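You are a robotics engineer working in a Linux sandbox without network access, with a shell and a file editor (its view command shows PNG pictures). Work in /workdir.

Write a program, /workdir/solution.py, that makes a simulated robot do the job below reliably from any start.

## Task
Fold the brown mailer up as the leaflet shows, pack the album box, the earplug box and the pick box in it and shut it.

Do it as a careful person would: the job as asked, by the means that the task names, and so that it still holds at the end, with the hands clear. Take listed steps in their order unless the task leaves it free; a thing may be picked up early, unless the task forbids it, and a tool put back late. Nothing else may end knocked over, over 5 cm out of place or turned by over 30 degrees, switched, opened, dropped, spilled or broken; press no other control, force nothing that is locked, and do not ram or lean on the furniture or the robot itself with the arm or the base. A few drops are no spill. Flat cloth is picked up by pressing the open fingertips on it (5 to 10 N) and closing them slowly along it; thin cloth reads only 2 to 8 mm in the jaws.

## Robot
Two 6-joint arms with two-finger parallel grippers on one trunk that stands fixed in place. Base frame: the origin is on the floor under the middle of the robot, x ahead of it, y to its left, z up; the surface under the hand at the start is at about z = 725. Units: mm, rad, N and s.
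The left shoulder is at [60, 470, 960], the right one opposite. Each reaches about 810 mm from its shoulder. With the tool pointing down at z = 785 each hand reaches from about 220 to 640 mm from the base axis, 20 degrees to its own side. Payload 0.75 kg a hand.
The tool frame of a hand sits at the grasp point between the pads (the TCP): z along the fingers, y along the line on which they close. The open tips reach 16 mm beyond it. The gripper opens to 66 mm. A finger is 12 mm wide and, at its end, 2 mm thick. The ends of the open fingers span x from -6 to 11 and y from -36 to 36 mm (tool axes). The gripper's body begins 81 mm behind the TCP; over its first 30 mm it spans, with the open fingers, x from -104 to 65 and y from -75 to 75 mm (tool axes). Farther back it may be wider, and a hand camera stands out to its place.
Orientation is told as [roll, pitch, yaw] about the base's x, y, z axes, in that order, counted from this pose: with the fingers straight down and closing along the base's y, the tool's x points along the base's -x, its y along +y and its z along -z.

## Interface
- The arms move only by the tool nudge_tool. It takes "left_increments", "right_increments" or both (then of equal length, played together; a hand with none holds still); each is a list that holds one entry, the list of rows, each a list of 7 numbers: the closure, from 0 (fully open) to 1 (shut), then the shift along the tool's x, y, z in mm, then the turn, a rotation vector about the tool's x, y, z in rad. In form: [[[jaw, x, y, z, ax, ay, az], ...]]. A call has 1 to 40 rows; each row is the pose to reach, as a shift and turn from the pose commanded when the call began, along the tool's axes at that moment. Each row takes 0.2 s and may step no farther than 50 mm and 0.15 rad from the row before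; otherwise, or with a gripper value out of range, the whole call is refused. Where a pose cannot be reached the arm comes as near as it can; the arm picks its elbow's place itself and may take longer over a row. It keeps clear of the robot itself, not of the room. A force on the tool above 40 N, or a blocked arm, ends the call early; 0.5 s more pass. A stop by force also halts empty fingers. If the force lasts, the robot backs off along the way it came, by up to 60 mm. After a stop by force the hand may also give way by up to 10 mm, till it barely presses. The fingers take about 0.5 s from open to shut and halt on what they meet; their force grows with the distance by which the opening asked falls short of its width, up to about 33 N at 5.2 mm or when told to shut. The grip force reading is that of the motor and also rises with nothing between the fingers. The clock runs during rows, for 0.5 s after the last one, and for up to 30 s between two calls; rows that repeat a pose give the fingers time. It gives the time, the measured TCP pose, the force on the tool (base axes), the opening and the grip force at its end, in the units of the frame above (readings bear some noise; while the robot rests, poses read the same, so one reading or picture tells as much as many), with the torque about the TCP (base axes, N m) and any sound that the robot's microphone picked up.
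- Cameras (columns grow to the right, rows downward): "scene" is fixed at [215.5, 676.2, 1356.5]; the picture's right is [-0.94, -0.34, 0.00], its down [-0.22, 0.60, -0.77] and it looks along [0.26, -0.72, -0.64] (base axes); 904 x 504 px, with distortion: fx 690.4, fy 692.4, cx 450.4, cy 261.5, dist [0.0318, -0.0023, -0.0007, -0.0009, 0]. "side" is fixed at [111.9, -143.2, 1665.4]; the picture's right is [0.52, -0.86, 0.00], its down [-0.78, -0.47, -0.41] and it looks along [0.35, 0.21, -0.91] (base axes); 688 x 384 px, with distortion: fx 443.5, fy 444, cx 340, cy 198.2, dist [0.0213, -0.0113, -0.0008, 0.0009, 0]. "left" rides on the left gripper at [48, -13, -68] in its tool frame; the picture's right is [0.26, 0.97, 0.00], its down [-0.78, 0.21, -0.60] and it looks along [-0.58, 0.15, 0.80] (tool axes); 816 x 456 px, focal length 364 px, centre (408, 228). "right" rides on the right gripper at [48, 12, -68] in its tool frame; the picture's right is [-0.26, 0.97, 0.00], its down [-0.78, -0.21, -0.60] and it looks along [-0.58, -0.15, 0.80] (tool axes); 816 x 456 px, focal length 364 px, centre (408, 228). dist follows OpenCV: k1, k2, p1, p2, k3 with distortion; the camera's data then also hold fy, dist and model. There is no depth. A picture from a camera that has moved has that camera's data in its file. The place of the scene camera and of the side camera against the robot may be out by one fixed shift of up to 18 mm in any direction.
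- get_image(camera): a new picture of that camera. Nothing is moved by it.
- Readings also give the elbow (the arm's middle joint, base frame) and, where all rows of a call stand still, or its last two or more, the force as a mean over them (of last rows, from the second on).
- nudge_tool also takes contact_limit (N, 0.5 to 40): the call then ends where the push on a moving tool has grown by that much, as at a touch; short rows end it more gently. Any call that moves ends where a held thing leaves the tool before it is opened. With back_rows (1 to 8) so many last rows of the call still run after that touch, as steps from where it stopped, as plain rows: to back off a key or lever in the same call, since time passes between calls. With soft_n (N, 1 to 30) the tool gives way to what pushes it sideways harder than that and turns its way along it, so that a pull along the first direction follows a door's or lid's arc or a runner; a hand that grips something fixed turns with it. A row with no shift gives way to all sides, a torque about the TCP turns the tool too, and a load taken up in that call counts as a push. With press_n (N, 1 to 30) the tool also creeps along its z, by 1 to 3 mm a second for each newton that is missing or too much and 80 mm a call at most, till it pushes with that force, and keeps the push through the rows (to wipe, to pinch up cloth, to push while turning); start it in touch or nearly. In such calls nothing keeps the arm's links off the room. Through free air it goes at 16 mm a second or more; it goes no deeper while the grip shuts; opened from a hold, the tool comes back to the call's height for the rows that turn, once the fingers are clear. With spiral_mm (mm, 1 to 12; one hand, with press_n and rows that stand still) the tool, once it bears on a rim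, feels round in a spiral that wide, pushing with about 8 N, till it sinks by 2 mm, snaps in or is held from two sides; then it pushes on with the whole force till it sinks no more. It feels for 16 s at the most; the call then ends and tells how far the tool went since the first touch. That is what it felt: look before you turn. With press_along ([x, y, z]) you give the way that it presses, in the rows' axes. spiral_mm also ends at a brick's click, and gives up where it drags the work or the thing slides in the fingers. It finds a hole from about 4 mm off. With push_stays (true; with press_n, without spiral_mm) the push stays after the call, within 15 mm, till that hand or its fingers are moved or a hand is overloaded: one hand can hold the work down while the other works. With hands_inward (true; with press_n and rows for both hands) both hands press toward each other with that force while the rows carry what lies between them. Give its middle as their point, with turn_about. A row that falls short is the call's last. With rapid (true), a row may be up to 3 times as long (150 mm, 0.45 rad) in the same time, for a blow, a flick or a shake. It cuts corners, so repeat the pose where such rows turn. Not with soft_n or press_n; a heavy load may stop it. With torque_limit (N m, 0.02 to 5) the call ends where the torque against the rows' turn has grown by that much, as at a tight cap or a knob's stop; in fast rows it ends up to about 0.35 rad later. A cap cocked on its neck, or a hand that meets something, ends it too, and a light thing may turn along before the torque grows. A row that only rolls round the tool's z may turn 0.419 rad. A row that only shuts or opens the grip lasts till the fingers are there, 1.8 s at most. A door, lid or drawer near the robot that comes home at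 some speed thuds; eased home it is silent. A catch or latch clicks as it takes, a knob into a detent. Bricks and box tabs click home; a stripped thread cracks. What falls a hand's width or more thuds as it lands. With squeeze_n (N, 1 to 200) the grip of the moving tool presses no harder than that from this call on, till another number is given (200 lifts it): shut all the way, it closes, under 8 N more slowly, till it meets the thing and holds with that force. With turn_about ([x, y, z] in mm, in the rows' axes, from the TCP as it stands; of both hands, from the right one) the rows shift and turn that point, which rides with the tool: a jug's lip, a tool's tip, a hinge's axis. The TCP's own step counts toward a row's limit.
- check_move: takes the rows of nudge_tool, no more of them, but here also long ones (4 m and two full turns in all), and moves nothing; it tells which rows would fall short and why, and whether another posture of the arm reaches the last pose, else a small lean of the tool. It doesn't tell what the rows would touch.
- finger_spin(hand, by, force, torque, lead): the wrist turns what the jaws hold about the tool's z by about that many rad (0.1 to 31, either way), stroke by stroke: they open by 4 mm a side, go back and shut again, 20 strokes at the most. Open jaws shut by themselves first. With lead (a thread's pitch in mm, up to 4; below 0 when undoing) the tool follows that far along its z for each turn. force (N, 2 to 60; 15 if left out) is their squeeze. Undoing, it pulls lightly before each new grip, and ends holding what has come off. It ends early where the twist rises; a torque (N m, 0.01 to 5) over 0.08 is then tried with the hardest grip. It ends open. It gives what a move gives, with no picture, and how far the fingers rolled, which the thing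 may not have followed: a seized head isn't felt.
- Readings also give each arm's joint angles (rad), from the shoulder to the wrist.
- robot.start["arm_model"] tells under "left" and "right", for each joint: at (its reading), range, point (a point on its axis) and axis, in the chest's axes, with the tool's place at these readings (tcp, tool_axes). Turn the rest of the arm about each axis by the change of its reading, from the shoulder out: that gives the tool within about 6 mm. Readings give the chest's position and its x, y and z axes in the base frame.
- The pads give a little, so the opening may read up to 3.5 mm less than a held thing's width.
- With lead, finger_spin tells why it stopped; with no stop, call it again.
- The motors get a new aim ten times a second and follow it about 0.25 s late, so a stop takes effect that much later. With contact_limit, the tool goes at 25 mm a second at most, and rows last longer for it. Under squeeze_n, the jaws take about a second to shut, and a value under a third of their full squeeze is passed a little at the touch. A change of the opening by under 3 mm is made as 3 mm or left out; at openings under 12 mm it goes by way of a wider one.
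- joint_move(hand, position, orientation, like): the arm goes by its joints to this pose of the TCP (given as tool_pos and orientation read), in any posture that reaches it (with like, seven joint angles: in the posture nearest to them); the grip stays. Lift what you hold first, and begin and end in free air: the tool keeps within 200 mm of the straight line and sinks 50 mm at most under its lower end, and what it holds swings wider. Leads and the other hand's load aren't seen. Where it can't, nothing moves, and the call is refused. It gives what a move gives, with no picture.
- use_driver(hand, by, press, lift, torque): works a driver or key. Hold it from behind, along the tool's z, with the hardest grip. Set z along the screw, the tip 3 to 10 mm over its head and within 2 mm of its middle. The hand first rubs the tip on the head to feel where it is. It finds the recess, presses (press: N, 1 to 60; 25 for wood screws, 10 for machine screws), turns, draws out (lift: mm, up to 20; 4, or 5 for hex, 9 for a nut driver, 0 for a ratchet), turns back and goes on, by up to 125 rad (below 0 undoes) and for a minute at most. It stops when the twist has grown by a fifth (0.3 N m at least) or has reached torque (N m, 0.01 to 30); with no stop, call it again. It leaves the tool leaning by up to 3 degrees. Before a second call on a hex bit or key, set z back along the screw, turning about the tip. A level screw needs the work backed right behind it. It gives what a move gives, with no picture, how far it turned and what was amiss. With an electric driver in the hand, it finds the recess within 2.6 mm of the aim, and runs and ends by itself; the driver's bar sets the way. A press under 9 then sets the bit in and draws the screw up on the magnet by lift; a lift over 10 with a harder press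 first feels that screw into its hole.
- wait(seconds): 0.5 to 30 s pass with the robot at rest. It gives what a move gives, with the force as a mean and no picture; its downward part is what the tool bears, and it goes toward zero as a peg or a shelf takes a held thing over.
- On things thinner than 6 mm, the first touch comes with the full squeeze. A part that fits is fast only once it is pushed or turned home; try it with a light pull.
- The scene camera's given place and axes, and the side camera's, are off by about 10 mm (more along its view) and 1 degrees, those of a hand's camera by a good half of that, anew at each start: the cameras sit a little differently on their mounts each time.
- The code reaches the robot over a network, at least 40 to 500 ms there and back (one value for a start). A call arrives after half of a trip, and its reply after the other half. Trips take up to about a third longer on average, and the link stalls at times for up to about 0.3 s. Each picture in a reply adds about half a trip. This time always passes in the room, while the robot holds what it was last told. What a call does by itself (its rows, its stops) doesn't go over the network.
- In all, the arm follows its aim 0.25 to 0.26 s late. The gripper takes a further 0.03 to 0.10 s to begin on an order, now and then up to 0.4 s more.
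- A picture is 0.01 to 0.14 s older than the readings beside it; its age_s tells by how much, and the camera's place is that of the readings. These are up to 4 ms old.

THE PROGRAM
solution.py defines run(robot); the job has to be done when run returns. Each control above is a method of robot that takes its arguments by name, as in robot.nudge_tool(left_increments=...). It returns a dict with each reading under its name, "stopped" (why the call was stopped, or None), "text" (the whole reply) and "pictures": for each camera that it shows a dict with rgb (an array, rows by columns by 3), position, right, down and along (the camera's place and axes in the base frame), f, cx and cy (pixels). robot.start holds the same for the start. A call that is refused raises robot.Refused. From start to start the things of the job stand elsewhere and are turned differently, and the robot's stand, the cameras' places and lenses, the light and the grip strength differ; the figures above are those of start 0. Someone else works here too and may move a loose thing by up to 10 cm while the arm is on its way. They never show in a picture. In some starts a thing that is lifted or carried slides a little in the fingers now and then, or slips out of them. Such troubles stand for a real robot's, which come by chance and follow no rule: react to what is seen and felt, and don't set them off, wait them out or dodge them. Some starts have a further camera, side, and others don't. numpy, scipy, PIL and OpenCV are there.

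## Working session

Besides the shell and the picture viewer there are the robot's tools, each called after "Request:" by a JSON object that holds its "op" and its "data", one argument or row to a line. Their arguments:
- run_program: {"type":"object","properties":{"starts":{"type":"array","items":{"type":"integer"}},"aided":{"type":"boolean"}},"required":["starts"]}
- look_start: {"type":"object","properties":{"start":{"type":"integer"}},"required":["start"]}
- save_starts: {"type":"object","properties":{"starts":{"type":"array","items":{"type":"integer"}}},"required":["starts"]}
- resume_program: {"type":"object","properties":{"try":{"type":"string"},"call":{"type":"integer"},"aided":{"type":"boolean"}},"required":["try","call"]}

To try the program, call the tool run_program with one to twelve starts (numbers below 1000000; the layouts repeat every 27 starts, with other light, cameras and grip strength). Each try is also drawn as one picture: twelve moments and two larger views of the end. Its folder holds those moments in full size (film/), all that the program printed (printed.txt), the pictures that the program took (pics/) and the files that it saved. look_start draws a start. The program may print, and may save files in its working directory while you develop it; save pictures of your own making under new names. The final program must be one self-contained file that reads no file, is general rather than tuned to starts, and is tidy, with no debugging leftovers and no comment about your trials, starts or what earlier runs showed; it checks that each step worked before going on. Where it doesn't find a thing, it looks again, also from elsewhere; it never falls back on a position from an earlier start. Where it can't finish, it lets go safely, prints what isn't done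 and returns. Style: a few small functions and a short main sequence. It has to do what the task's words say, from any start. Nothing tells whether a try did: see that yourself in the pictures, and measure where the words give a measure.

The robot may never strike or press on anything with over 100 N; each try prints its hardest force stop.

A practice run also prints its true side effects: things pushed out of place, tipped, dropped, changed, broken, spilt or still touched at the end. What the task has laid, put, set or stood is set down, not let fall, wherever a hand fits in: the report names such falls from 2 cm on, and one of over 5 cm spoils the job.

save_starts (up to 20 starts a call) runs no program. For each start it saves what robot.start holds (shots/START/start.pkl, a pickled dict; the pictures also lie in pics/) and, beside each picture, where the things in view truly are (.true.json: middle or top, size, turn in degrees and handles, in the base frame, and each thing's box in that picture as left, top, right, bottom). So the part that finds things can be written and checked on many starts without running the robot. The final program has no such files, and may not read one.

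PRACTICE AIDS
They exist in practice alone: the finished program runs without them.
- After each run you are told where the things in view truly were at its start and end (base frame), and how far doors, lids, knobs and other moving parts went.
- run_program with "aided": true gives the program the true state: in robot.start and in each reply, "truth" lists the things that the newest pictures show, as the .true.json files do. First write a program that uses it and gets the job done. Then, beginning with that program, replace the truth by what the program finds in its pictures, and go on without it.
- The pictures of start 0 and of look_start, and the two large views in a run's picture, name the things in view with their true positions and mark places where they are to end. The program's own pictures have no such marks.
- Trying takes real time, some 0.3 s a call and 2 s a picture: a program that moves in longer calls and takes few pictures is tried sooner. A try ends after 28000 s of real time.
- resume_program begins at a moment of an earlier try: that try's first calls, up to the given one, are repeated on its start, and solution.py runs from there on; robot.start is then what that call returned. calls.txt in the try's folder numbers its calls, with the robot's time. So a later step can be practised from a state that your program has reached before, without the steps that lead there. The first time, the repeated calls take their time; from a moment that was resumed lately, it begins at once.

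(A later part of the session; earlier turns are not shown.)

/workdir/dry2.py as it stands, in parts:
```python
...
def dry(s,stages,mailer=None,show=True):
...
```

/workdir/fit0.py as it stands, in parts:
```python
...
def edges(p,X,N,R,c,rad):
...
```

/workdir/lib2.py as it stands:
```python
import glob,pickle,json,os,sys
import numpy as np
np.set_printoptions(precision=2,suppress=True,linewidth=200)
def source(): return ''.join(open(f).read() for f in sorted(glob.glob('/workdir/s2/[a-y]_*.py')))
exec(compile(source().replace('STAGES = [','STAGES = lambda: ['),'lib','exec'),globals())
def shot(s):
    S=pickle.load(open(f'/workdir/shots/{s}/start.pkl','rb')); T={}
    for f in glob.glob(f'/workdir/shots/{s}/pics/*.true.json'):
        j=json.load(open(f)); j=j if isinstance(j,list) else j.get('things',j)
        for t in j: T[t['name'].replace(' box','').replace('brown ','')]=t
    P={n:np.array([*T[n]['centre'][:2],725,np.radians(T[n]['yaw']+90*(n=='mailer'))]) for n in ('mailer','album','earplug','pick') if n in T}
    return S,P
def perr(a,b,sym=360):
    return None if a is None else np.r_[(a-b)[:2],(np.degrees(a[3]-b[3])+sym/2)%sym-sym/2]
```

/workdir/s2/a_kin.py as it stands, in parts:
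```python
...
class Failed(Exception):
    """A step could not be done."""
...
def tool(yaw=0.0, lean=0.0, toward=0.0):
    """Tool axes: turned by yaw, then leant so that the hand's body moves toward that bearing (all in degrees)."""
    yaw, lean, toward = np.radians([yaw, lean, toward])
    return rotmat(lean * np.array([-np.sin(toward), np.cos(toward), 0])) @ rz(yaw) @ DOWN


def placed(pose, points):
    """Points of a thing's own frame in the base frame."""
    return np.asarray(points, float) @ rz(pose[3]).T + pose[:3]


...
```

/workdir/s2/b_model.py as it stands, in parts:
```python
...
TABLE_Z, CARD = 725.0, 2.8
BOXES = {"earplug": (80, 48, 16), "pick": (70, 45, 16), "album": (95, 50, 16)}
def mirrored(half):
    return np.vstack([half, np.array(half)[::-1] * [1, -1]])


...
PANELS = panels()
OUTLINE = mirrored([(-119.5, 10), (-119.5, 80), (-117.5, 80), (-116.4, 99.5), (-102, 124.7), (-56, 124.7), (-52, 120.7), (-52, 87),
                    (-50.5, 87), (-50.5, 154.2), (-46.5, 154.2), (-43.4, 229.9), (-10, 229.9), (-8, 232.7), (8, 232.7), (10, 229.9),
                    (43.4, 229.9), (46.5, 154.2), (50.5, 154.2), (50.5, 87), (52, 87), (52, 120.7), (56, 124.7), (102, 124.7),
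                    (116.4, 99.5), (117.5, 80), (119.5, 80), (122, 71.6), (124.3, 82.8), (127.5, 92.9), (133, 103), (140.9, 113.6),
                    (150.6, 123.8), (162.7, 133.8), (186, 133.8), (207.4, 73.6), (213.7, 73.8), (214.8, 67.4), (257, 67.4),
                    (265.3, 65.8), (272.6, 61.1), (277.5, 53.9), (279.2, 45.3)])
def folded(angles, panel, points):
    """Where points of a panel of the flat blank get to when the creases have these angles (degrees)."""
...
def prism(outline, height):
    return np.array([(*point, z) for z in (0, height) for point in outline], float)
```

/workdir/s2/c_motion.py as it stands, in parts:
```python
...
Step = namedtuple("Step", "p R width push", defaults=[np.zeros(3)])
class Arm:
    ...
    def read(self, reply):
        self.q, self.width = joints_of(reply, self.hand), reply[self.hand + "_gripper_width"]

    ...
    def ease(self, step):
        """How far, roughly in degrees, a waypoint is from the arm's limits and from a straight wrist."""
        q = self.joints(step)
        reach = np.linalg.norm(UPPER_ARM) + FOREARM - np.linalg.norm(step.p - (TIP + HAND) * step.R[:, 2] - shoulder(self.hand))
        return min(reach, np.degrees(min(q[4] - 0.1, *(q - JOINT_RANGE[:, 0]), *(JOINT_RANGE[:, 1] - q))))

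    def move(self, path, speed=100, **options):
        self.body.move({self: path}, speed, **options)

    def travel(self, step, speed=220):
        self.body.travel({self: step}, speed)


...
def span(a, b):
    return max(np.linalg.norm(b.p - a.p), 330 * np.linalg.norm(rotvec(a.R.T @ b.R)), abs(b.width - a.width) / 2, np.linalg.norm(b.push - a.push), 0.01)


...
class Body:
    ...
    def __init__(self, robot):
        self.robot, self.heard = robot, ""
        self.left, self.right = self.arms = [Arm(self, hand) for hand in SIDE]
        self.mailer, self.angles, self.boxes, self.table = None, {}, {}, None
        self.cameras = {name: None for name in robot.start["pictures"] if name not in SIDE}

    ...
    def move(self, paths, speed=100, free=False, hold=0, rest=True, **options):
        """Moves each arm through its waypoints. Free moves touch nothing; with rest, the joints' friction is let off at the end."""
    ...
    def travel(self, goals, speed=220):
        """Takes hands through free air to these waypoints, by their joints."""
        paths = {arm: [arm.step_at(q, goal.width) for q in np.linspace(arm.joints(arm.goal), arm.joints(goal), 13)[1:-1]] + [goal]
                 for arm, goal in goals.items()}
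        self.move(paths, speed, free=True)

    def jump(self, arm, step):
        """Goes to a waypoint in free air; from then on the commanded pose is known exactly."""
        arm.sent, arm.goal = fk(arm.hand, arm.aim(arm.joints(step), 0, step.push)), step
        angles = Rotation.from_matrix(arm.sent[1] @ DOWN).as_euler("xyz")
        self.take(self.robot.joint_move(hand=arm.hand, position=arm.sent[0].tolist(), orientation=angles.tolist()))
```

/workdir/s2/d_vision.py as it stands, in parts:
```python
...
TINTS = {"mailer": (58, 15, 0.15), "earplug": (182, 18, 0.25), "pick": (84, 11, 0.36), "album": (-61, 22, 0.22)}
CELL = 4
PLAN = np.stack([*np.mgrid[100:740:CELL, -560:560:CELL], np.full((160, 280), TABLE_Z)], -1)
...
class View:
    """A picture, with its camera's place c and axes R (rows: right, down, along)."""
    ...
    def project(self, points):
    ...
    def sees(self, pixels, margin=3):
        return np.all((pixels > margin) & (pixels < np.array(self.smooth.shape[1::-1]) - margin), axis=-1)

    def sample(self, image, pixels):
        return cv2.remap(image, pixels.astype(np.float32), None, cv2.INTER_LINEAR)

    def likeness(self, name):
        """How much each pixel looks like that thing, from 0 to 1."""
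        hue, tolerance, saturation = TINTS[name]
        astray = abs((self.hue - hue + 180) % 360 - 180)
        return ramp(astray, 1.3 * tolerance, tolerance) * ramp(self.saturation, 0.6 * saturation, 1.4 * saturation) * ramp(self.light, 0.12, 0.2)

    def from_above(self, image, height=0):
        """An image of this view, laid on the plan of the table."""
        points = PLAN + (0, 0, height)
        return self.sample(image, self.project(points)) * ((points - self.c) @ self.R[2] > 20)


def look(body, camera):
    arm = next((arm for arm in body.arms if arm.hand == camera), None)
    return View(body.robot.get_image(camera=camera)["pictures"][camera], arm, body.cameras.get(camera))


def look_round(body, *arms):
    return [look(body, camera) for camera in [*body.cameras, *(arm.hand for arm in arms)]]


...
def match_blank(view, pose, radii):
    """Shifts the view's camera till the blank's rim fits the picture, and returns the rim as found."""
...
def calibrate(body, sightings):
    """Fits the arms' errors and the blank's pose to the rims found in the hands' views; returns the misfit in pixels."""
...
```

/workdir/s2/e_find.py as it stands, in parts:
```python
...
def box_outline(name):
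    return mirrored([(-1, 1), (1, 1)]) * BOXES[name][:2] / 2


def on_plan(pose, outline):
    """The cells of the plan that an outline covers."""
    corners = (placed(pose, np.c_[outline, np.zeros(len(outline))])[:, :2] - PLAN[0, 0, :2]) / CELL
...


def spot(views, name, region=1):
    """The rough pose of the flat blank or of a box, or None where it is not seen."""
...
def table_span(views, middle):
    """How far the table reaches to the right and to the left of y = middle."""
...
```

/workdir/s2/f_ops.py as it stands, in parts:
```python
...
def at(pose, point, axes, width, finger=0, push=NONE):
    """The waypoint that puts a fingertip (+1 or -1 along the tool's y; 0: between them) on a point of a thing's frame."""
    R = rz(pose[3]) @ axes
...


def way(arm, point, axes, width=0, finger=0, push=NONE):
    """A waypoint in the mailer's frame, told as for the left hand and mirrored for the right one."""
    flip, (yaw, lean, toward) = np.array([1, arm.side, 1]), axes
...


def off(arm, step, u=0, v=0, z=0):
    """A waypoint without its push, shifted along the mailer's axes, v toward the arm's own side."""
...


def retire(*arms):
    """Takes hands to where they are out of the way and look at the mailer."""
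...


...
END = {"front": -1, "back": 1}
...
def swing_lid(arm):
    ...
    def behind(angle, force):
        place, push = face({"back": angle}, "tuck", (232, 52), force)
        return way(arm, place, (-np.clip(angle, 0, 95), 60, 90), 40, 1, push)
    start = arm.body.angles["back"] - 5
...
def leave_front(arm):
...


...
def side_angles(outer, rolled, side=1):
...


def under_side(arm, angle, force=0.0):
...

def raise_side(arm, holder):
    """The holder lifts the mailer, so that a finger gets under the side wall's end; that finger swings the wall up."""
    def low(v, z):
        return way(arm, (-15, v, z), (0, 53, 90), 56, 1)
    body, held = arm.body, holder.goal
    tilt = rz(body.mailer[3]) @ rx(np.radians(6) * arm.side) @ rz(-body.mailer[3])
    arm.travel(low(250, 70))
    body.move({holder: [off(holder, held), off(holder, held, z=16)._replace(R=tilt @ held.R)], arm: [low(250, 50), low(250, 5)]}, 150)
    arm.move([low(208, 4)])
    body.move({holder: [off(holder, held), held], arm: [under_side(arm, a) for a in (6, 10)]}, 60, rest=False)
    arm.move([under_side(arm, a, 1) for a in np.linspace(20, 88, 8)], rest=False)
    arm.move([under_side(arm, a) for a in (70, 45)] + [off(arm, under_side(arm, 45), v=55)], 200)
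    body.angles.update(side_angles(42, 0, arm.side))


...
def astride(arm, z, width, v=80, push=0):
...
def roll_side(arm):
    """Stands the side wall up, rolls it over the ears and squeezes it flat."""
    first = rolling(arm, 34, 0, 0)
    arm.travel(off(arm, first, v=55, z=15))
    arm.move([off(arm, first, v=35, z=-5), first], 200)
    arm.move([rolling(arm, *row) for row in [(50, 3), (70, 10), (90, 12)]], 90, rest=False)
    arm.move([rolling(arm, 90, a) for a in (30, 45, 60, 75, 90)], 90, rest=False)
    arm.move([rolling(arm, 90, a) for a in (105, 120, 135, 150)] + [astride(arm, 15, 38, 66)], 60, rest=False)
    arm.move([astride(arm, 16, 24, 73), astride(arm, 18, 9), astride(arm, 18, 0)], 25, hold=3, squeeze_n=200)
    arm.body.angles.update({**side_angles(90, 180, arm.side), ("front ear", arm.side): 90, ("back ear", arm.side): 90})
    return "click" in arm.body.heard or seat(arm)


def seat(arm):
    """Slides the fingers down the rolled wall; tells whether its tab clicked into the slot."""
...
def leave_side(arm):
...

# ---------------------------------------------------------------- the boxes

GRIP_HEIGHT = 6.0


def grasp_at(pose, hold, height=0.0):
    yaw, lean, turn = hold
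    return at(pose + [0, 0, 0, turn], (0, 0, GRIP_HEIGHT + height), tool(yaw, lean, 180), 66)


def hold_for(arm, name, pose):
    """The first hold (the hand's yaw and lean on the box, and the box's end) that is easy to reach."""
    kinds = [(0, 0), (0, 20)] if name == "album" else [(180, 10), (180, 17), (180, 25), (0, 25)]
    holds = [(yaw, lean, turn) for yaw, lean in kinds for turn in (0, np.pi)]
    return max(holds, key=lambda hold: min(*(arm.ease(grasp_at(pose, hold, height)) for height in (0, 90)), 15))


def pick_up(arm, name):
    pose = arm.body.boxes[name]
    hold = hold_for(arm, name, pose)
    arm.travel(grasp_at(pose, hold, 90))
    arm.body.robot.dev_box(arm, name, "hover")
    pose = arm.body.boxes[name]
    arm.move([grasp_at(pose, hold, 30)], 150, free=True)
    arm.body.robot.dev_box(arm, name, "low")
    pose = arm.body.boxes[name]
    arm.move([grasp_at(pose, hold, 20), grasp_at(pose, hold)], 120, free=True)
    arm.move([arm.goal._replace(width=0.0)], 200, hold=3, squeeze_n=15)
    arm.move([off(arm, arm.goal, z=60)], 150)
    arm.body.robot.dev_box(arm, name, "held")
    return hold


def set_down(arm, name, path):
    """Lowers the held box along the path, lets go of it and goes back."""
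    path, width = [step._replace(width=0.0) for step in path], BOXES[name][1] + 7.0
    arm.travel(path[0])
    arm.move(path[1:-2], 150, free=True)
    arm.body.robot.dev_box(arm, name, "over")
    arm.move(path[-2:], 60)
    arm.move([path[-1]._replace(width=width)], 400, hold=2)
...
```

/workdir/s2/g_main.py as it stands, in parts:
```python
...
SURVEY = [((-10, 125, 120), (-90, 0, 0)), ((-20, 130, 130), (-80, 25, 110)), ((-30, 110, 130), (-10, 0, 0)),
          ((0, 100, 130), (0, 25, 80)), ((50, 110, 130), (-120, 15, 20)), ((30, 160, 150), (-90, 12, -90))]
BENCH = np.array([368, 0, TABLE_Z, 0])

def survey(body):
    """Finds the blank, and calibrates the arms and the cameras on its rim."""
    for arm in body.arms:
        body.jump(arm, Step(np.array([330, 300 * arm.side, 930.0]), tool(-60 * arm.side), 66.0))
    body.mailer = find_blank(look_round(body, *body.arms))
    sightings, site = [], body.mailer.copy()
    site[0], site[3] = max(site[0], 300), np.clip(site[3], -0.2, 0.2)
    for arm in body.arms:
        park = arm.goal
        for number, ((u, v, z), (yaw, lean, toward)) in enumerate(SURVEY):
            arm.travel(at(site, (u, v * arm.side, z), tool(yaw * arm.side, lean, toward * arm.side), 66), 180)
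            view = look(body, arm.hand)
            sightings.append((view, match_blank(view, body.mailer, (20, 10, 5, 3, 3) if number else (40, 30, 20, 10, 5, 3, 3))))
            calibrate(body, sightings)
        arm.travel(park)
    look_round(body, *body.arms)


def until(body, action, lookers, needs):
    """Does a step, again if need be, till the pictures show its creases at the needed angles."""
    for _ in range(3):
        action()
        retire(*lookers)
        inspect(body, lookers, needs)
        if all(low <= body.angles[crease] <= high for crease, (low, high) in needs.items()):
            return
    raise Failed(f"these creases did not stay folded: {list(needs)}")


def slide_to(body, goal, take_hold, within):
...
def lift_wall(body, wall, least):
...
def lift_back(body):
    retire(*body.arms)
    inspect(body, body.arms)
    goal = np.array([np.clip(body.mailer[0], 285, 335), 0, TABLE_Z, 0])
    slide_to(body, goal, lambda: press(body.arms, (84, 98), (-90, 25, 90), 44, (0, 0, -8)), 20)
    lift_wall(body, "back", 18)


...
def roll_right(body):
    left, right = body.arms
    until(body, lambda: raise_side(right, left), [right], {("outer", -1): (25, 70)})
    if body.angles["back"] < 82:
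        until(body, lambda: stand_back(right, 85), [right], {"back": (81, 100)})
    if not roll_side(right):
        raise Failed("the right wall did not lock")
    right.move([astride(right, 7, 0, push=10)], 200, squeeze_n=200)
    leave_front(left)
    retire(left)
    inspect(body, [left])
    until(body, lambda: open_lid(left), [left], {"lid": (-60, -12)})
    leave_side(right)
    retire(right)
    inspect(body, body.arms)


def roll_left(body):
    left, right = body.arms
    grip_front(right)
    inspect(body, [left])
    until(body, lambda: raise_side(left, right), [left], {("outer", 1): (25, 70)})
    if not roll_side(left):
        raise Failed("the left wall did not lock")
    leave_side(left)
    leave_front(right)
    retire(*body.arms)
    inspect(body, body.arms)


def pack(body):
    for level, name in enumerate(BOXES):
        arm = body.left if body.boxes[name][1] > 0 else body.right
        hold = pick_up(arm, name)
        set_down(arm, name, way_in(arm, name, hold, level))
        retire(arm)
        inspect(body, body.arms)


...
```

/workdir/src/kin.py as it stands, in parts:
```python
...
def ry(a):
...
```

```bash
cd /workdir; cp -r s2 s2_old; cat >> s2/e_find.py <<'EOF'


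# ---------------------------------------------------------------- fitting a shape to its outline in the pictures

def silhouette(view, solids):
    mask = np.zeros(view.hue.shape, np.uint8)
    for solid in solids:
        cv2.fillConvexPoly(mask, cv2.convexHull(np.int32(view.project(solid) * 8)), 1, shift=3)
    return mask


def covered(views, solids):
    """How many pixels of the thing these prisms cover, and how many of its background."""
    return sum(view.evidence[silhouette(view, solids) > 0].sum(0) for view in views)


def edge_samples(solids):
    """Points along all edges of the prisms, each as two corners' numbers and its share of the way between them."""
    first, samples = 0, []
    for solid in solids:
        n = len(solid) // 2
        for i, j in [pair for k in range(n) for pair in ((k, (k + 1) % n), (n + k, n + (k + 1) % n), (k, n + k))]:
            count = int(np.linalg.norm(solid[i] - solid[j]) / 5)
            samples += [(first + i, first + j, (k + 0.5) / count) for k in range(count)]
        first += len(solid)
    i, j, t = np.array(samples).T
    return i.astype(int), j.astype(int), t[:, None]


def points_at(solids, samples, ahead=0.0):
    corners, (i, j, t) = np.vstack(solids), samples
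    return corners[i] + (t + ahead) * (corners[j] - corners[i])


def outline_in(view, solids, samples, reach):
    """Finds the thing's outline within reach (mm) of that of the prisms: the samples' numbers, the normals and the places."""
    points, mask = points_at(solids, samples), silhouette(view, solids).astype(np.float32)
    pixels = view.project(points)
    along = view.project(points_at(solids, samples, 0.02)) - pixels
    normal = along[:, ::-1] * [-1, 1] / (np.linalg.norm(along, axis=1)[:, None] + 1e-9)
    outward = np.diff(view.sample(mask, pixels[:, None] + normal[:, None] * [[1.5], [-1.5]]))
    depth = (points - view.c) @ view.R[2]
    index = np.flatnonzero((abs(outward[:, 0]) > 0.9) & view.sees(pixels) & (depth > 20))
    if not len(index):
        return index, normal[index], pixels[index]
    pixels, normal, radius = pixels[index], (normal * np.sign(outward))[index], np.maximum(reach * view.focal[0] / depth[index, None], 2)
    steps = np.arange(-int(radius.max()) - 4, int(radius.max()) + 5)
    profile = view.sample(view.evidence, pixels[:, None] + steps[:, None] * normal[:, None]) @ np.float32([1, -1])
    inside, outside = profile[:, :-7] + profile[:, 1:-6] + profile[:, 2:-5], profile[:, 5:-2] + profile[:, 6:-1] + profile[:, 7:]
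    before, after, steps = profile[:, 3:-4], profile[:, 4:-3], steps[3:-4]
    score = np.minimum(inside, -outside) * (before > 0) * (after <= 0) * np.exp(-0.5 * (steps / radius) ** 2) * (abs(steps) <= radius + 1)
    i, j = np.arange(len(index)), score.argmax(1)
    found = pixels + normal * (steps[j] + before[i, j] / np.maximum(before - after, 1e-3)[i, j])[:, None]
    good = score[i, j] > 0.9
    return index[good], normal[good], found[good]


def fit(views, name, shape, guess, spread, trials=()):
    """Fits a shape, a function from parameters to prisms, to a thing; returns the parameters and the share of it that agrees.

    Each of the trials is a list of changes of the parameters, of which the one that covers the thing best is taken first.
    """
    for view in views:
        view.focus(name)
    x, samples = np.array(guess, float), edge_samples(shape(guess))
    for changes in trials:
        x = max(x + changes, key=lambda y: covered(views, shape(y)) @ [1, -1] - 10 * np.linalg.norm((y - guess) / spread))
    for reach in (14, 8, 4, 2.5):
        solids = shape(x)
        outlines = [outline_in(view, solids, samples, reach) for view in views]

        def misses(y):
            points = points_at(shape(y), samples)
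            return np.concatenate([(y - guess) / spread, *(((view.project(points[index]) - found) * normal).sum(1)
                                                           for view, (index, normal, found) in zip(views, outlines))])
        x = least_squares(misses, x, x_scale=spread, loss="cauchy", f_scale=reach / 2.5, max_nfev=8).x
    thing, background = covered(views, shape(x))
    return x, thing / (thing + background + 50)


def varied(count, index, changes):
    return np.outer(changes, np.eye(count)[index])


def table_pose(x):
    return np.array([x[0], x[1], TABLE_Z, np.radians(x[2])])


def box_solid(name):
    return prism(box_outline(name), BOXES[name][2])


def fit_box(views, name, pose):
    """The exact pose of a box that lies at about this pose, or None."""
    trials = [varied(3, 2, range(-90, 90, 15)), varied(3, 0, range(-24, 25, 6)), varied(3, 1, range(-24, 25, 6))] * 2
    x, share = fit(views, name, lambda x: [placed(table_pose(x), box_solid(name))], [*pose[:2], np.degrees(pose[3])], np.array([30, 30, 90]), trials)
    return table_pose(x) if share > 0.75 else None


def fit_mailer(body, views, creases, wide=False):
    """Fits the mailer's pose and its loose creases, trying all angles for those named; returns the share of it that agrees."""
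    free = [crease for crease in PANELS if crease in creases or crease in body.angles and crease not in body.fast]

    def shape(x):
        angles = {**body.angles, **dict(zip(free, x[3:]))}
        return [placed(table_pose(x), folded(angles, panel, solid)) for panel, solid in SOLIDS.items()]
    guess = np.array([*body.mailer[:2], np.degrees(body.mailer[3]), *(body.angles.get(crease, 0) for crease in free)])
    trials = [varied(len(guess), 3 + free.index(crease), range(-96, 97, 8)) for crease in creases]
    if wide:
        trials = [varied(len(guess), i, np.arange(-8, 9) * step / k) for k in (1, 1, 3) for i, step in enumerate((15, 15, 5))] + trials
    x, share = fit(views, "mailer", shape, guess, np.r_[10, 10, 4, [10] * len(free)] * (5 if wide else 1), trials)
    return table_pose(x), dict(zip(free, x[3:])), share


def inspect(body, lookers, creases=()):
    """Looks where the mailer is and how its creases stand."""
    views = look_round(body, *lookers)
    for wide in (False, True):
        pose, angles, share = fit_mailer(body, views, creases, wide)
        if share > 0.9:
            body.mailer = pose
            return body.angles.update(angles)
    raise Failed("the mailer does not look as it should")
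EOF
python3 - <<'EOF'
import re
p='/workdir/s2/d_vision.py'; s=open(p).read()
s=s.replace('''    def from_above(self''','''    def focus(self, name):
        """Sets the evidence: for each pixel, how much it looks like that thing and how much like what may lie behind it."""
        thing = self.likeness(name)
        if name in BOXES:
            thing = cv2.morphologyEx(thing, cv2.MORPH_CLOSE, np.ones((7, 7) if self.arm else (3, 3)))
        others = np.max([self.table, *(self.likeness(other) for other in TINTS if other != name)], axis=0)
        self.evidence = np.dstack([thing, np.minimum(others, 1 - thing)]).astype(np.float32)

    def from_above(self''')
open(p,'w').write(s)
p='/workdir/s2/b_model.py'; s=open(p).read()
s+='''

SOLIDS = {panel: prism(outline, CARD) for panel, (_, _, _, outline) in PANELS.items()}
'''
open(p,'w').write(s)
p='/workdir/s2/c_motion.py'; s=open(p).read()
s=s.replace("self.mailer, self.angles, self.boxes, self.table = None, {}, {}, None","self.mailer, self.angles, self.fast, self.boxes, self.table = None, {}, set(), {}, None")
open(p,'w').write(s)

p='/workdir/s2/f_ops.py'; s=open(p).read()
s=s.replace("return way(arm, place, (-np.clip(angle, 0, 95), 60, 90), 40, 1, push)","return way(arm, place, (-np.clip(angle + 25, 55, 95), 60, 90), 40, 1, push)")
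s=s.replace("+ [off(arm, under_side(arm, 45), v=55)], 200)","+ [off(arm, under_side(arm, 45), 0, v, z) for v, z in ((55, 0), (60, 65))], 200)")
s=s.replace('''    arm.travel(off(arm, first, v=55, z=15))
    arm.move([off(arm, first, v=35, z=-5), first], 200)''','''    arm.travel(off(arm, first, v=70, z=85))
    arm.move([off(arm, first, v=60, z=15), off(arm, first, v=35, z=-5), first], 200)''')
s=s.replace('''    arm.body.angles.update({**side_angles(90, 180, arm.side), ("front ear", arm.side): 90, ("back ear", arm.side): 90})
    return "click" in arm.body.heard or seat(arm)''','''    if not ("click" in arm.body.heard or seat(arm)):
        raise Failed(f"the {arm.hand} wall did not lock")
    locked = {"front": 90, "back": 90, ("front ear", arm.side): 90, ("back ear", arm.side): 90, **side_angles(90, 180, arm.side)}
    arm.body.angles.update(locked)
    arm.body.fast.update(locked)''')
i=s.index("# ---------------------------------------------------------------- the boxes")
s=s[:i]+'''# ---------------------------------------------------------------- the boxes

GRIP_HEIGHT = 6.0
HAND_CORNERS = np.array([(-104, 0, -97), (65, 0, -84), (20, 76, -92), (20, -76, -92), (-30, 76, -92), (-30, -76, -92)])
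LEAFLET_X, LEAFLET_SLOPE, LEAFLET_HALF, TRUNK_X = 585, np.radians(60), 250, 180
OVERVIEWS = [(330, 290, 990), (330, 150, 990), (440, 330, 960)]


class Lost(Failed):
    """A box is not where it should be."""


def find_boxes(body, names):
    """Looks over the table, from one place after another, till these boxes are found."""
    missing = set(names)
    for x, y, z in OVERVIEWS:
        body.travel({arm: Step(np.array([x, y * arm.side, z]), tool(0, 20, 0), 66.0) for arm in body.arms})
        views = look_round(body, *body.arms)
        body.table = body.table or table_span(views, body.mailer[1])
        for name in list(missing):
            pose = spot(views, name, (PLAN[..., 1] > body.table[0]) & (PLAN[..., 1] < body.table[1]))
            pose = pose if pose is None else fit_box(views, name, pose)
            if pose is not None:
                body.boxes[name] = pose
                missing.remove(name)
        if not missing:
            return
    raise Failed("not found: the " + " and the ".join(name + " box" for name in missing))


def sight_box(arm, name):
    """Looks at a box from close by; returns by how much (mm) it lies elsewhere than was thought."""
    old = arm.body.boxes[name]
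    pose = fit_box([look(arm.body, arm.hand)], name, old)
    if pose is None:
        raise Lost(f"the {name} box is not where it was seen")
    pose[3] = old[3] + (pose[3] - old[3] + np.pi / 2) % np.pi - np.pi / 2
    arm.body.boxes[name] = pose
    return np.linalg.norm((pose - old) * [1, 1, 0, 40])


def grasp_at(pose, hold, height=0.0):
    yaw, lean, turn = hold
    return at(pose + [0, 0, 0, turn], (0, 0, GRIP_HEIGHT + height), tool(yaw, lean, 180), 66)


def room(arm, pose, hold):
    """How easily the arm reaches a box with this hold, clear of the leaflet and the trunk; from 0 up it does."""
    low, high = grasp_at(pose, hold), grasp_at(pose, hold, 90)
    x, y, z = (low.p + HAND_CORNERS @ low.R.T).T
    leaflet = np.maximum((z - TABLE_Z) * np.cos(LEAFLET_SLOPE) - (x - LEAFLET_X) * np.sin(LEAFLET_SLOPE), abs(y - np.mean(arm.body.table)) - LEAFLET_HALF)
    return min(arm.ease(low) - 5, arm.ease(high) - 5, max(leaflet.min() / 20, -4), x.min() - TRUNK_X - 10, 0.8)


def hold_for(arm, name):
    """The first hold (the hand's yaw and lean on the box, and the box's end) that has room."""
    kinds = [(0, 0), (0, 20)] if name == "album" else [(180, 10), (180, 17), (180, 25), (0, 25)]
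    return max(((yaw, lean, turn) for yaw, lean in kinds for turn in (0, np.pi)), key=lambda hold: room(arm, arm.body.boxes[name], hold))


def check_grip(arm, name):
    if abs(arm.width - BOXES[name][1] + 1.5) > 5:
        raise Lost(f"the {name} box is not in the fingers")


def pick_up(arm, name):
    """Takes a box by its long sides, and returns the hold."""
    boxes = arm.body.boxes
    for _ in range(4):
        hold = hold_for(arm, name)
        arm.travel(grasp_at(boxes[name], hold, 90))
        if sight_box(arm, name) < 25:
            arm.move([grasp_at(boxes[name], hold, z) for z in (70, 30)], 150, free=True)
            if sight_box(arm, name) < 8:
                arm.move([grasp_at(boxes[name], hold, z) for z in (20, 0)], 120, free=True)
                arm.move([arm.goal._replace(width=0.0)], 200, hold=3, squeeze_n=15)
                arm.move([off(arm, arm.goal, z=45)], 150)
                check_grip(arm, name)
                return hold
            arm.move([off(arm, arm.goal, z=60)], 150)
    raise Lost(f"the {name} box does not lie still")


def slipped(arm, name, hold):
    """Looks at the held box; returns how it has shifted and turned in the tool's axes."""
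    grasp, (p, R) = grasp_at(np.zeros(4), hold), arm.pose()
    own = (box_solid(name) - grasp.p) @ grasp.R

    def slip(x):
        return np.array([x[0], 0, x[1]]), ry(np.radians(x[2]))
    trials = [varied(3, i, np.arange(-5, 6) * step) for i, step in enumerate((4, 2, 5))]
    x, share = fit([look(arm.body, arm.hand)], name, lambda x: [p + (own @ slip(x)[1].T + slip(x)[0]) @ R.T], np.zeros(3), np.array([5, 2, 4]), trials)
    if share < 0.75 or abs(x[2]) > 25:
        raise Lost(f"the {name} box has slipped in the fingers")
    return slip(x)


def set_down(arm, name, hold, path):
    """Carries the held box along the path, allowing for how it sits in the fingers, lets go of it and goes back."""
    path = [step._replace(width=0.0) for step in path]
    arm.travel(path[0])
    arm.move(path[1:-2], 150, free=True)
    check_grip(arm, name)
    shift, turn = slipped(arm, name, hold)
    path[-3:] = [step._replace(p=step.p - step.R @ turn.T @ shift, R=step.R @ turn.T) for step in path[-3:]]
    arm.move(path[-3:-1], 100, free=True)
    arm.move(path[-1:], 60)
    check_grip(arm, name)
    path = [step._replace(width=BOXES[name][1] + 7.0) for step in path[::-1]]
    arm.move(path[:1], 400, hold=2)
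    arm.move(path, 130)


def way_in(arm, name, hold):
    """The path that takes a held box into the tray, onto those before it."""
    height = CARD + 16 * list(BOXES).index(name) + GRIP_HEIGHT + 2
    if name == "album":
        R, u, height = ry(np.radians(-9)) @ tool(-90 * arm.side, hold[1], 90 * arm.side), 6, height + 6
    else:
        lean = 22 if hold[0] == 0 else min(hold[1], 12)
        R, u, height = tool(hold[0], lean, 180), 4, height + 40 * np.sin(np.radians(hold[1] - lean))
    path = [at(arm.body.mailer, (u - back, 0, z), R, 0) for back, z in ((6, 110), (0, 95), (0, height + 10), (0, height))]
    return [off(arm, path[0], -20, 210, 0), *path]


def grown(cells, by):
    return cv2.dilate(cells, cv2.getStructuringElement(cv2.MORPH_ELLIPSE, (2 * (by // CELL) + 1,) * 2))


def first_site(body):
    return np.array([np.clip(body.mailer[0], 285, 335), 0, TABLE_Z, 0])


def work_area(body):
    """The cells of the plan that the blank and the hands will sweep."""
    site = first_site(body)
    hands = mirrored([(200, 285), (310, 285), (310, 385), (405, 385), (405, 265), (max(site[0] + 145, 440), 265)])
    swept = [on_plan(pose, OUTLINE) for pose in np.linspace(body.mailer, site, 12)] + [on_plan(np.zeros(4), hands)]
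    return grown(np.max(swept, axis=0), 12)


def way_aside(arm, name, hold):
    """The path that takes a held box to a free place beside the work."""
    body, y = arm.body, PLAN[..., 1]
    others = [grown(on_plan(pose, box_outline(other)), 24) for other, pose in body.boxes.items() if other != name]
    taken = np.any([work_area(body), *others, y < body.table[0] + 16, y > body.table[1] - 16], axis=0)
    places = [np.array([x, v * arm.side, TABLE_Z, np.radians(yaw)]) for x in range(470, 650, 10) for v in range(180, 400, 10) for yaw in range(0, 360, 30)]
    places.sort(key=lambda pose: np.linalg.norm(pose[:2] - (500, 300 * arm.side)) + 20 * (1 - np.cos(pose[3] + hold[2])))
    for pose in places:
        if not taken[on_plan(pose, box_outline(name)) > 0].any() and room(arm, pose, hold) > 0:
            body.boxes[name] = pose
            return [grasp_at(pose, hold, z) for z in (45, 28, 10, 1)]
    raise Failed(f"there is no free place for the {name} box")


def carry(body, name, path_for):
    """Moves a box with the nearer hand, and looks for it anew if it gets lost."""
    for _ in range(4):
        arm = body.left if body.boxes[name][1] > 0 else body.right
        try:
            hold = pick_up(arm, name)
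            return set_down(arm, name, hold, path_for(arm, name, hold))
        except Lost as problem:
            print(problem)
            find_boxes(body, [name])
    raise Failed(f"the {name} box could not be moved")
'''
open(p,'w').write(s)

p='/workdir/s2/g_main.py'; s=open(p).read()
i=s.index("def survey(body):"); j=s.index("def until(")
s=s[:i]+'''def find_blank(body):
    for x, y, z in OVERVIEWS:
        for arm in body.arms:
            body.jump(arm, Step(np.array([x, y * arm.side, z]), tool(0, 20, 0), 66.0))
        body.mailer = spot(look_round(body, *body.arms), "mailer")
        if body.mailer is not None:
            body.mailer[3] = (body.mailer[3] + np.pi) % (2 * np.pi) - np.pi
            return
    raise Failed("the blank was not found")


def calibrate_arms(body):
    """Each hand looks at the blank from several sides; tells whether all views agree."""
    sightings, site = [], body.mailer.copy()
    site[0], site[3] = max(site[0], 300), np.clip(site[3], -0.2, 0.2)
    for arm in body.arms:
        park = arm.goal
        for number, ((u, v, z), (yaw, lean, toward)) in enumerate(SURVEY):
            arm.travel(at(site, (u, v * arm.side, z), tool(yaw * arm.side, lean, toward * arm.side), 66), 180)
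            view = look(body, arm.hand)
            sightings.append((view, match_blank(view, body.mailer, (20, 10, 5, 3, 3) if number else (40, 30, 20, 10, 5, 3, 3))))
            misfit = calibrate(body, sightings)
        arm.travel(park)
    print("misfit", misfit, [len(edges[0]) for _, edges in sightings])
    return misfit < 1.5


def survey(body):
    """Finds the blank, and calibrates the arms and the fixed cameras on its rim."""
    for _ in range(3):
        find_blank(body)
        if calibrate_arms(body):
            for name in list(body.cameras):
                view = look(body, name)
                found = len(match_blank(view, body.mailer, (24, 16, 10, 5, 3, 3))[0])
                body.cameras[name] = view.c, view.R
                print(name, found)
                if found < 100:
                    del body.cameras[name]
            return
        for arm in body.arms:
            arm.errors = np.zeros(14)
    raise Failed("the cameras could not be calibrated")


def clear_room(body):
    """Sets aside the boxes that lie where the blank is to be folded."""
    find_boxes(body, BOXES)
    for name in sorted(BOXES, key=lambda name: -body.boxes[name][0]):
        if (work_area(body) & on_plan(body.boxes[name], box_outline(name))).any():
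            carry(body, name, way_aside)


'''+s[j:]
s=s.replace('''    goal = np.array([np.clip(body.mailer[0], 285, 335), 0, TABLE_Z, 0])
    slide_to(body, goal,''','''    slide_to(body, first_site(body),''').replace('lift_wall(body, "back", 18)','lift_wall(body, "back", 22)')
s=s.replace('''    if not roll_side(right):
        raise Failed("the right wall did not lock")
''','''    roll_side(right)
''').replace('''    if not roll_side(left):
        raise Failed("the left wall did not lock")
    leave_side(left)
    leave_front(right)
    retire(*body.arms)
''','''    roll_side(left)
    left.move([astride(left, 7, 0, push=10)], 200, squeeze_n=200)
    leave_front(right)
    retire(right)
    leave_side(left)
    retire(left)
''')
s=s.replace('''    for level, name in enumerate(BOXES):
        arm = body.left if body.boxes[name][1] > 0 else body.right
        hold = pick_up(arm, name)
        set_down(arm, name, way_in(arm, name, hold, level))
        retire(arm)
''','''    for name in BOXES:
        carry(body, name, way_in)
        retire(*body.arms)
''')
open(p,'w').write(s)
EOF
cat > t2.py <<'EOF'
# parking over all layouts (dry)
from dry2 import *
lib2.sight_box=lambda *a:0; lib2.slipped=lambda *a:(np.zeros(3),np.eye(3)); lib2.check_grip=lambda *a:None
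for s in range(27):
    S,P=shot(s); V=[View(p) for p in S['pictures'].values()]; span=table_span(V,P['mailer'][1])
    if span[1]-span[0]<700: span=(span[0],span[0]+750) if -span[0]>span[1] else (span[1]-750,span[1])
    def fb(body,names): body.table=span
    lib2.find_boxes=fb
    def st(body):
        b0=dict(body.boxes); lib2.clear_room(body); o=f'{s} {span[0]:.0f},{span[1]:.0f}'
        for n in BOXES:
            arm=body.left if b0[n][1]>0 else body.right; b=body.boxes[n]; body.boxes[n]=b0[n]; h=hold_for(arm,n); body.boxes[n]=b
            o+=f' | {n[0]}({b0[n][0]:.0f},{b0[n][1]:.0f}) {h[0]},{h[1]} r{room(arm,b0[n],h):.1f}'
            if b is not b0[n]: o+=f' ->({b[0]:.0f},{b[1]:.0f},{np.degrees(b[3]+h[2])%360:.0f})'
        print(o); lib2.retire(*body.arms)
        body.mailer=BENCH.astype(float); body.angles={'front':90,'back':90,'lid':-27,**side_angles(90,180,1),**side_angles(90,180,-1),**{(w+' ear',k):90 for w in END for k in (1,-1)}}
        lib2.pack(body)
    lib2.st=st
    try:
        f=dry(s,['st'],show=False)
        for k,v in f.warn.items():
            if 'leaflet' not in k: print('     !!',k,' '.join(f'{a[3:]}:{b}' for a,b in v)[:150])
    except Failed as e: print(s,span,e)
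EOF
time python3 t2.py
```

```text
0 -416,404 | e(467,-282) 180,10 r0.8 ->(500,-300,30) | p(587,217) 180,17 r0.8 | a(481,295) 0,0 r0.8 ->(500,300,330)
     !! hands set_down#57:20
1 -452,316 | e(521,-287) 180,10 r0.8 | p(403,146) 180,10 r0.8 ->(500,190,0) | a(514,132) 0,0 r0.8 ->(510,270,0)
     !! left travel-mailer set_down#43:13
     !! hands set_down#56:20
2 -354,396 | e(442,-245) 180,10 r0.8 ->(500,-300,0) | p(465,276) 180,10 r0.8 ->(500,300,0) | a(250,302) 0,0 r0.8 ->(510,220,0)
     !! left platform pick_up#26:12 pick_up#27:3 pick_up#28:3 pick_up#29:3
     !! hands set_down#67:20
3 -452,328 | e(404,-344) 180,10 r0.8 ->(500,-300,30) | p(592,175) 180,17 r0.8 | a(671,254) 0,20 r-0.1
     !! left travel-mailer set_down#33:6
4 -368,412 | e(451,-234) 180,10 r0.8 ->(500,-300,30) | p(528,191) 180,10 r0.8 | a(482,296) 0,0 r0.8 ->(500,300,330)
     !! left travel-mailer set_down#45:11
     !! hands set_down#58:20
5 (np.float64(-520.0), np.float64(276.0)) there is no free place for the album box
6 -372,380 | e(367,-262) 180,10 r0.8 ->(500,-300,0) | p(529,148) 180,10 r0.8 | a(429,307) 0,0 r0.8 ->(500,300,0)
     !! left travel-mailer pick_up#38:1 set_down#43:1
     !! hands set_down#56:20
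7 -328,484 | e(361,-208) 180,10 r0.8 ->(500,-290,0) | p(536,358) 180,10 r0.8 | a(383,299) 0,0 r0.8 ->(510,260,0)
     !! hands set_down#57:20
8 -376,384 | e(506,-230) 180,10 r0.8 | p(622,274) 180,25 r0.7 | a(432,266) 0,0 r0.8 ->(500,300,330)
     !! right travel-mailer set_down#20:4
     !! hands set_down#45:20
9 -520,288 | e(436,-361) 180,10 r0.8 ->(500,-310,0) | p(514,124) 0,25 r0.8 ->(500,250,0) | a(241,156) 0,20 r-19.1 ->(610,240,0)
     !! left j5 pick_up#25:0 pick_up#26:-1 pick_up#27:-1 pick_up#28:-1 pick_up#29:-1 set_down#30:4
     !! left platform pick_up#26:1 pick_up#27:0 pick_up#28:0 pick_up#29:3
     !! hands set_down#43:1 set_down#44:2 set_down#45:15 set_down#46:19 set_down#47:2
10 -368,392 | e(408,-244) 180,10 r0.8 ->(500,-300,0) | p(388,264) 180,10 r0.8 ->(500,340,0) | a(497,229) 0,0 r0.8
     !! hands set_down#56:20
11 -368,376 | e(597,-161) 180,25 r0.8 | p(663,268) 180,25 r-0.1 | a(466,290) 0,0 r0.8 ->(500,300,330)
     !! right travel-mailer set_down#20:4
     !! hands set_down#22:17 set_down#25:17 set_down#46:20
12 (np.float64(-468.0), np.float64(280.0)) there is no free place for the album box
13 -344,420 | e(464,-128) 180,10 r0.8 ->(530,-300,0) | p(613,303) 180,17 r0.8 | a(508,368) 0,0 r0.8
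     !! right travel-mailer pick_up#15:3
     !! hands set_down#46:20
14 -412,404 | e(417,-294) 180,10 r0.8 ->(500,-300,30) | p(431,268) 180,10 r0.8 ->(500,300,330) | a(294,266) 0,0 r0.8 ->(580,340,330)
     !! hands set_down#69:20
15 -318,432 | e(555,-245) 180,10 r0.8 | p(558,311) 180,17 r0.8 | a(385,282) 0,0 r0.8 ->(480,330,90)
     !! hands set_down#47:20
16 -332,436 | e(473,-208) 180,10 r0.8 ->(540,-290,0) | p(498,308) 180,10 r0.8 ->(500,300,330) | a(327,356) 0,0 r0.8 ->(550,360,330)
     !! right travel-mailer pick_up#37:10
     !! hands set_down#68:20
17 -424,396 | e(322,-308) 180,10 r0.8 ->(500,-300,30) | p(516,249) 180,10 r0.8 ->(530,250,0) | a(549,107) 0,20 r0.8 ->(500,330,0)
     !! hands set_down#68:20
18 -292,496 | e(456,-138) 180,10 r0.8 ->(500,-250,0) | p(451,414) 180,10 r0.8 | a(513,287) 0,0 r0.8
     !! right travel-mailer pick_up#15:1
     !! hands set_down#45:20
19 -348,432 | e(577,-120) 180,17 r0.8 | p(515,278) 180,10 r0.8 | a(266,335) 0,0 r0.8 ->(490,370,30)
     !! left platform pick_up#5:11 pick_up#6:11 pick_up#7:12
     !! right travel-mailer pick_up#15:1 set_down#20:0
     !! hands set_down#45:20
20 -412,388 | e(388,-256) 180,10 r0.8 ->(500,-300,30) | p(617,286) 180,17 r0.8 | a(485,286) 0,0 r0.8 ->(500,300,330)
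     !! hands set_down#57:20
21 -392,376 | e(574,-264) 180,10 r0.8 | p(545,206) 180,10 r0.8 | a(275,307) 0,0 r0.8 ->(500,310,0)
     !! left travel-mailer set_down#33:2
     !! hands set_down#46:20
22 -366,384 | e(512,-115) 0,25 r0.8 ->(500,-300,0) | p(581,259) 180,17 r0.8 | a(347,314) 0,0 r0.8 ->(500,300,60)
     !! hands set_down#56:20
23 -432,376 | e(660,-288) 0,25 r-0.0 | p(475,279) 180,10 r0.8 ->(500,300,0) | a(365,315) 0,0 r0.8 ->(530,220,0)
     !! hands set_down#56:20
24 -288,472 | e(398,-88) 180,10 r0.8 ->(500,-250,0) | p(457,394) 180,10 r0.8 | a(344,426) 0,0 r0.8 ->(530,300,0)
     !! right travel-mailer pick_up#26:1
     !! hands set_down#56:20
25 -376,376 | e(543,-232) 180,10 r0.8 | p(567,231) 180,10 r0.8 | a(410,265) 0,0 r0.8 ->(510,310,30)
     !! hands set_down#47:20
26 -376,396 | e(519,-240) 180,10 r0.8 ->(500,-300,30) | p(536,250) 180,10 r0.8 | a(429,226) 0,0 r0.8 ->(490,330,30)
     !! hands set_down#58:20
real	1m46.854s
user	1m46.412s
sys	0m0.392s
```

```bash
cd /workdir; cat > t3.py <<'EOF'
from lib2 import *
ims=[]
for s,span in ((5,(-474,276)),(12,(-468,280)),(9,(-462,288))):
    S,P=shot(s)
    class B: mailer=P['mailer']
    im=np.full((*PLAN.shape[:2],3),255,np.uint8); im[work_area(B)>0]=(200,200,255); im[on_plan(P['mailer'],OUTLINE)>0]=(100,160,200)
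    im[PLAN[...,1]>span[1]]=(90,90,90)
    for n,c in (('album',(200,0,200)),('earplug',(160,160,0)),('pick',(0,200,200))): im[on_plan(P[n],box_outline(n))>0]=c
    im[::25]//=2; im[:,15::25]//=2
    ims.append(cv2.resize(im[:,110:230][::-1,::-1],None,fx=3,fy=3,interpolation=0)); print(s,{k:v.round(1) for k,v in P.items()})
cv2.imwrite('pics/keep.png',np.hstack(ims))
cv2.imwrite('pics/m.png',np.vstack([np.hstack([cv2.resize(cv2.imread(f'shots/{s}/pics/000_{c}.png'),(600,335)) for c in ('scene','side')]) for s in (5,12,9)]))
EOF
python3 t3.py; ls shots/5/pics
```

```text
5 {'mailer': array([234. , -48. , 725. ,  -0.2]), 'album': array([438. , 131. , 725. ,  -2.2]), 'earplug': array([ 520. , -291. ,  725. ,    0.7]), 'pick': array([547. , 210. , 725. ,   0.3])}
12 {'mailer': array([ 279. , -118. ,  725. ,    0.1]), 'album': array([374. , 161. , 725. ,  -0.7]), 'earplug': array([ 487. , -287. ,  725. ,   -2.4]), 'pick': array([494. , 123. , 725. ,  -1.3])}
9 {'mailer': array([279. , -80. , 725. ,  -0.5]), 'album': array([241., 156., 725.,   2.]), 'earplug': array([ 436. , -361. ,  725. ,   -0.6]), 'pick': array([514. , 124. , 725. ,  -0.6])}
000_left.json
000_left.png
000_left.true.json
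000_right.json
000_right.png
000_right.true.json
000_scene.json
000_scene.png
000_scene.true.json
000_side.json
000_side.png
000_side.true.json
```

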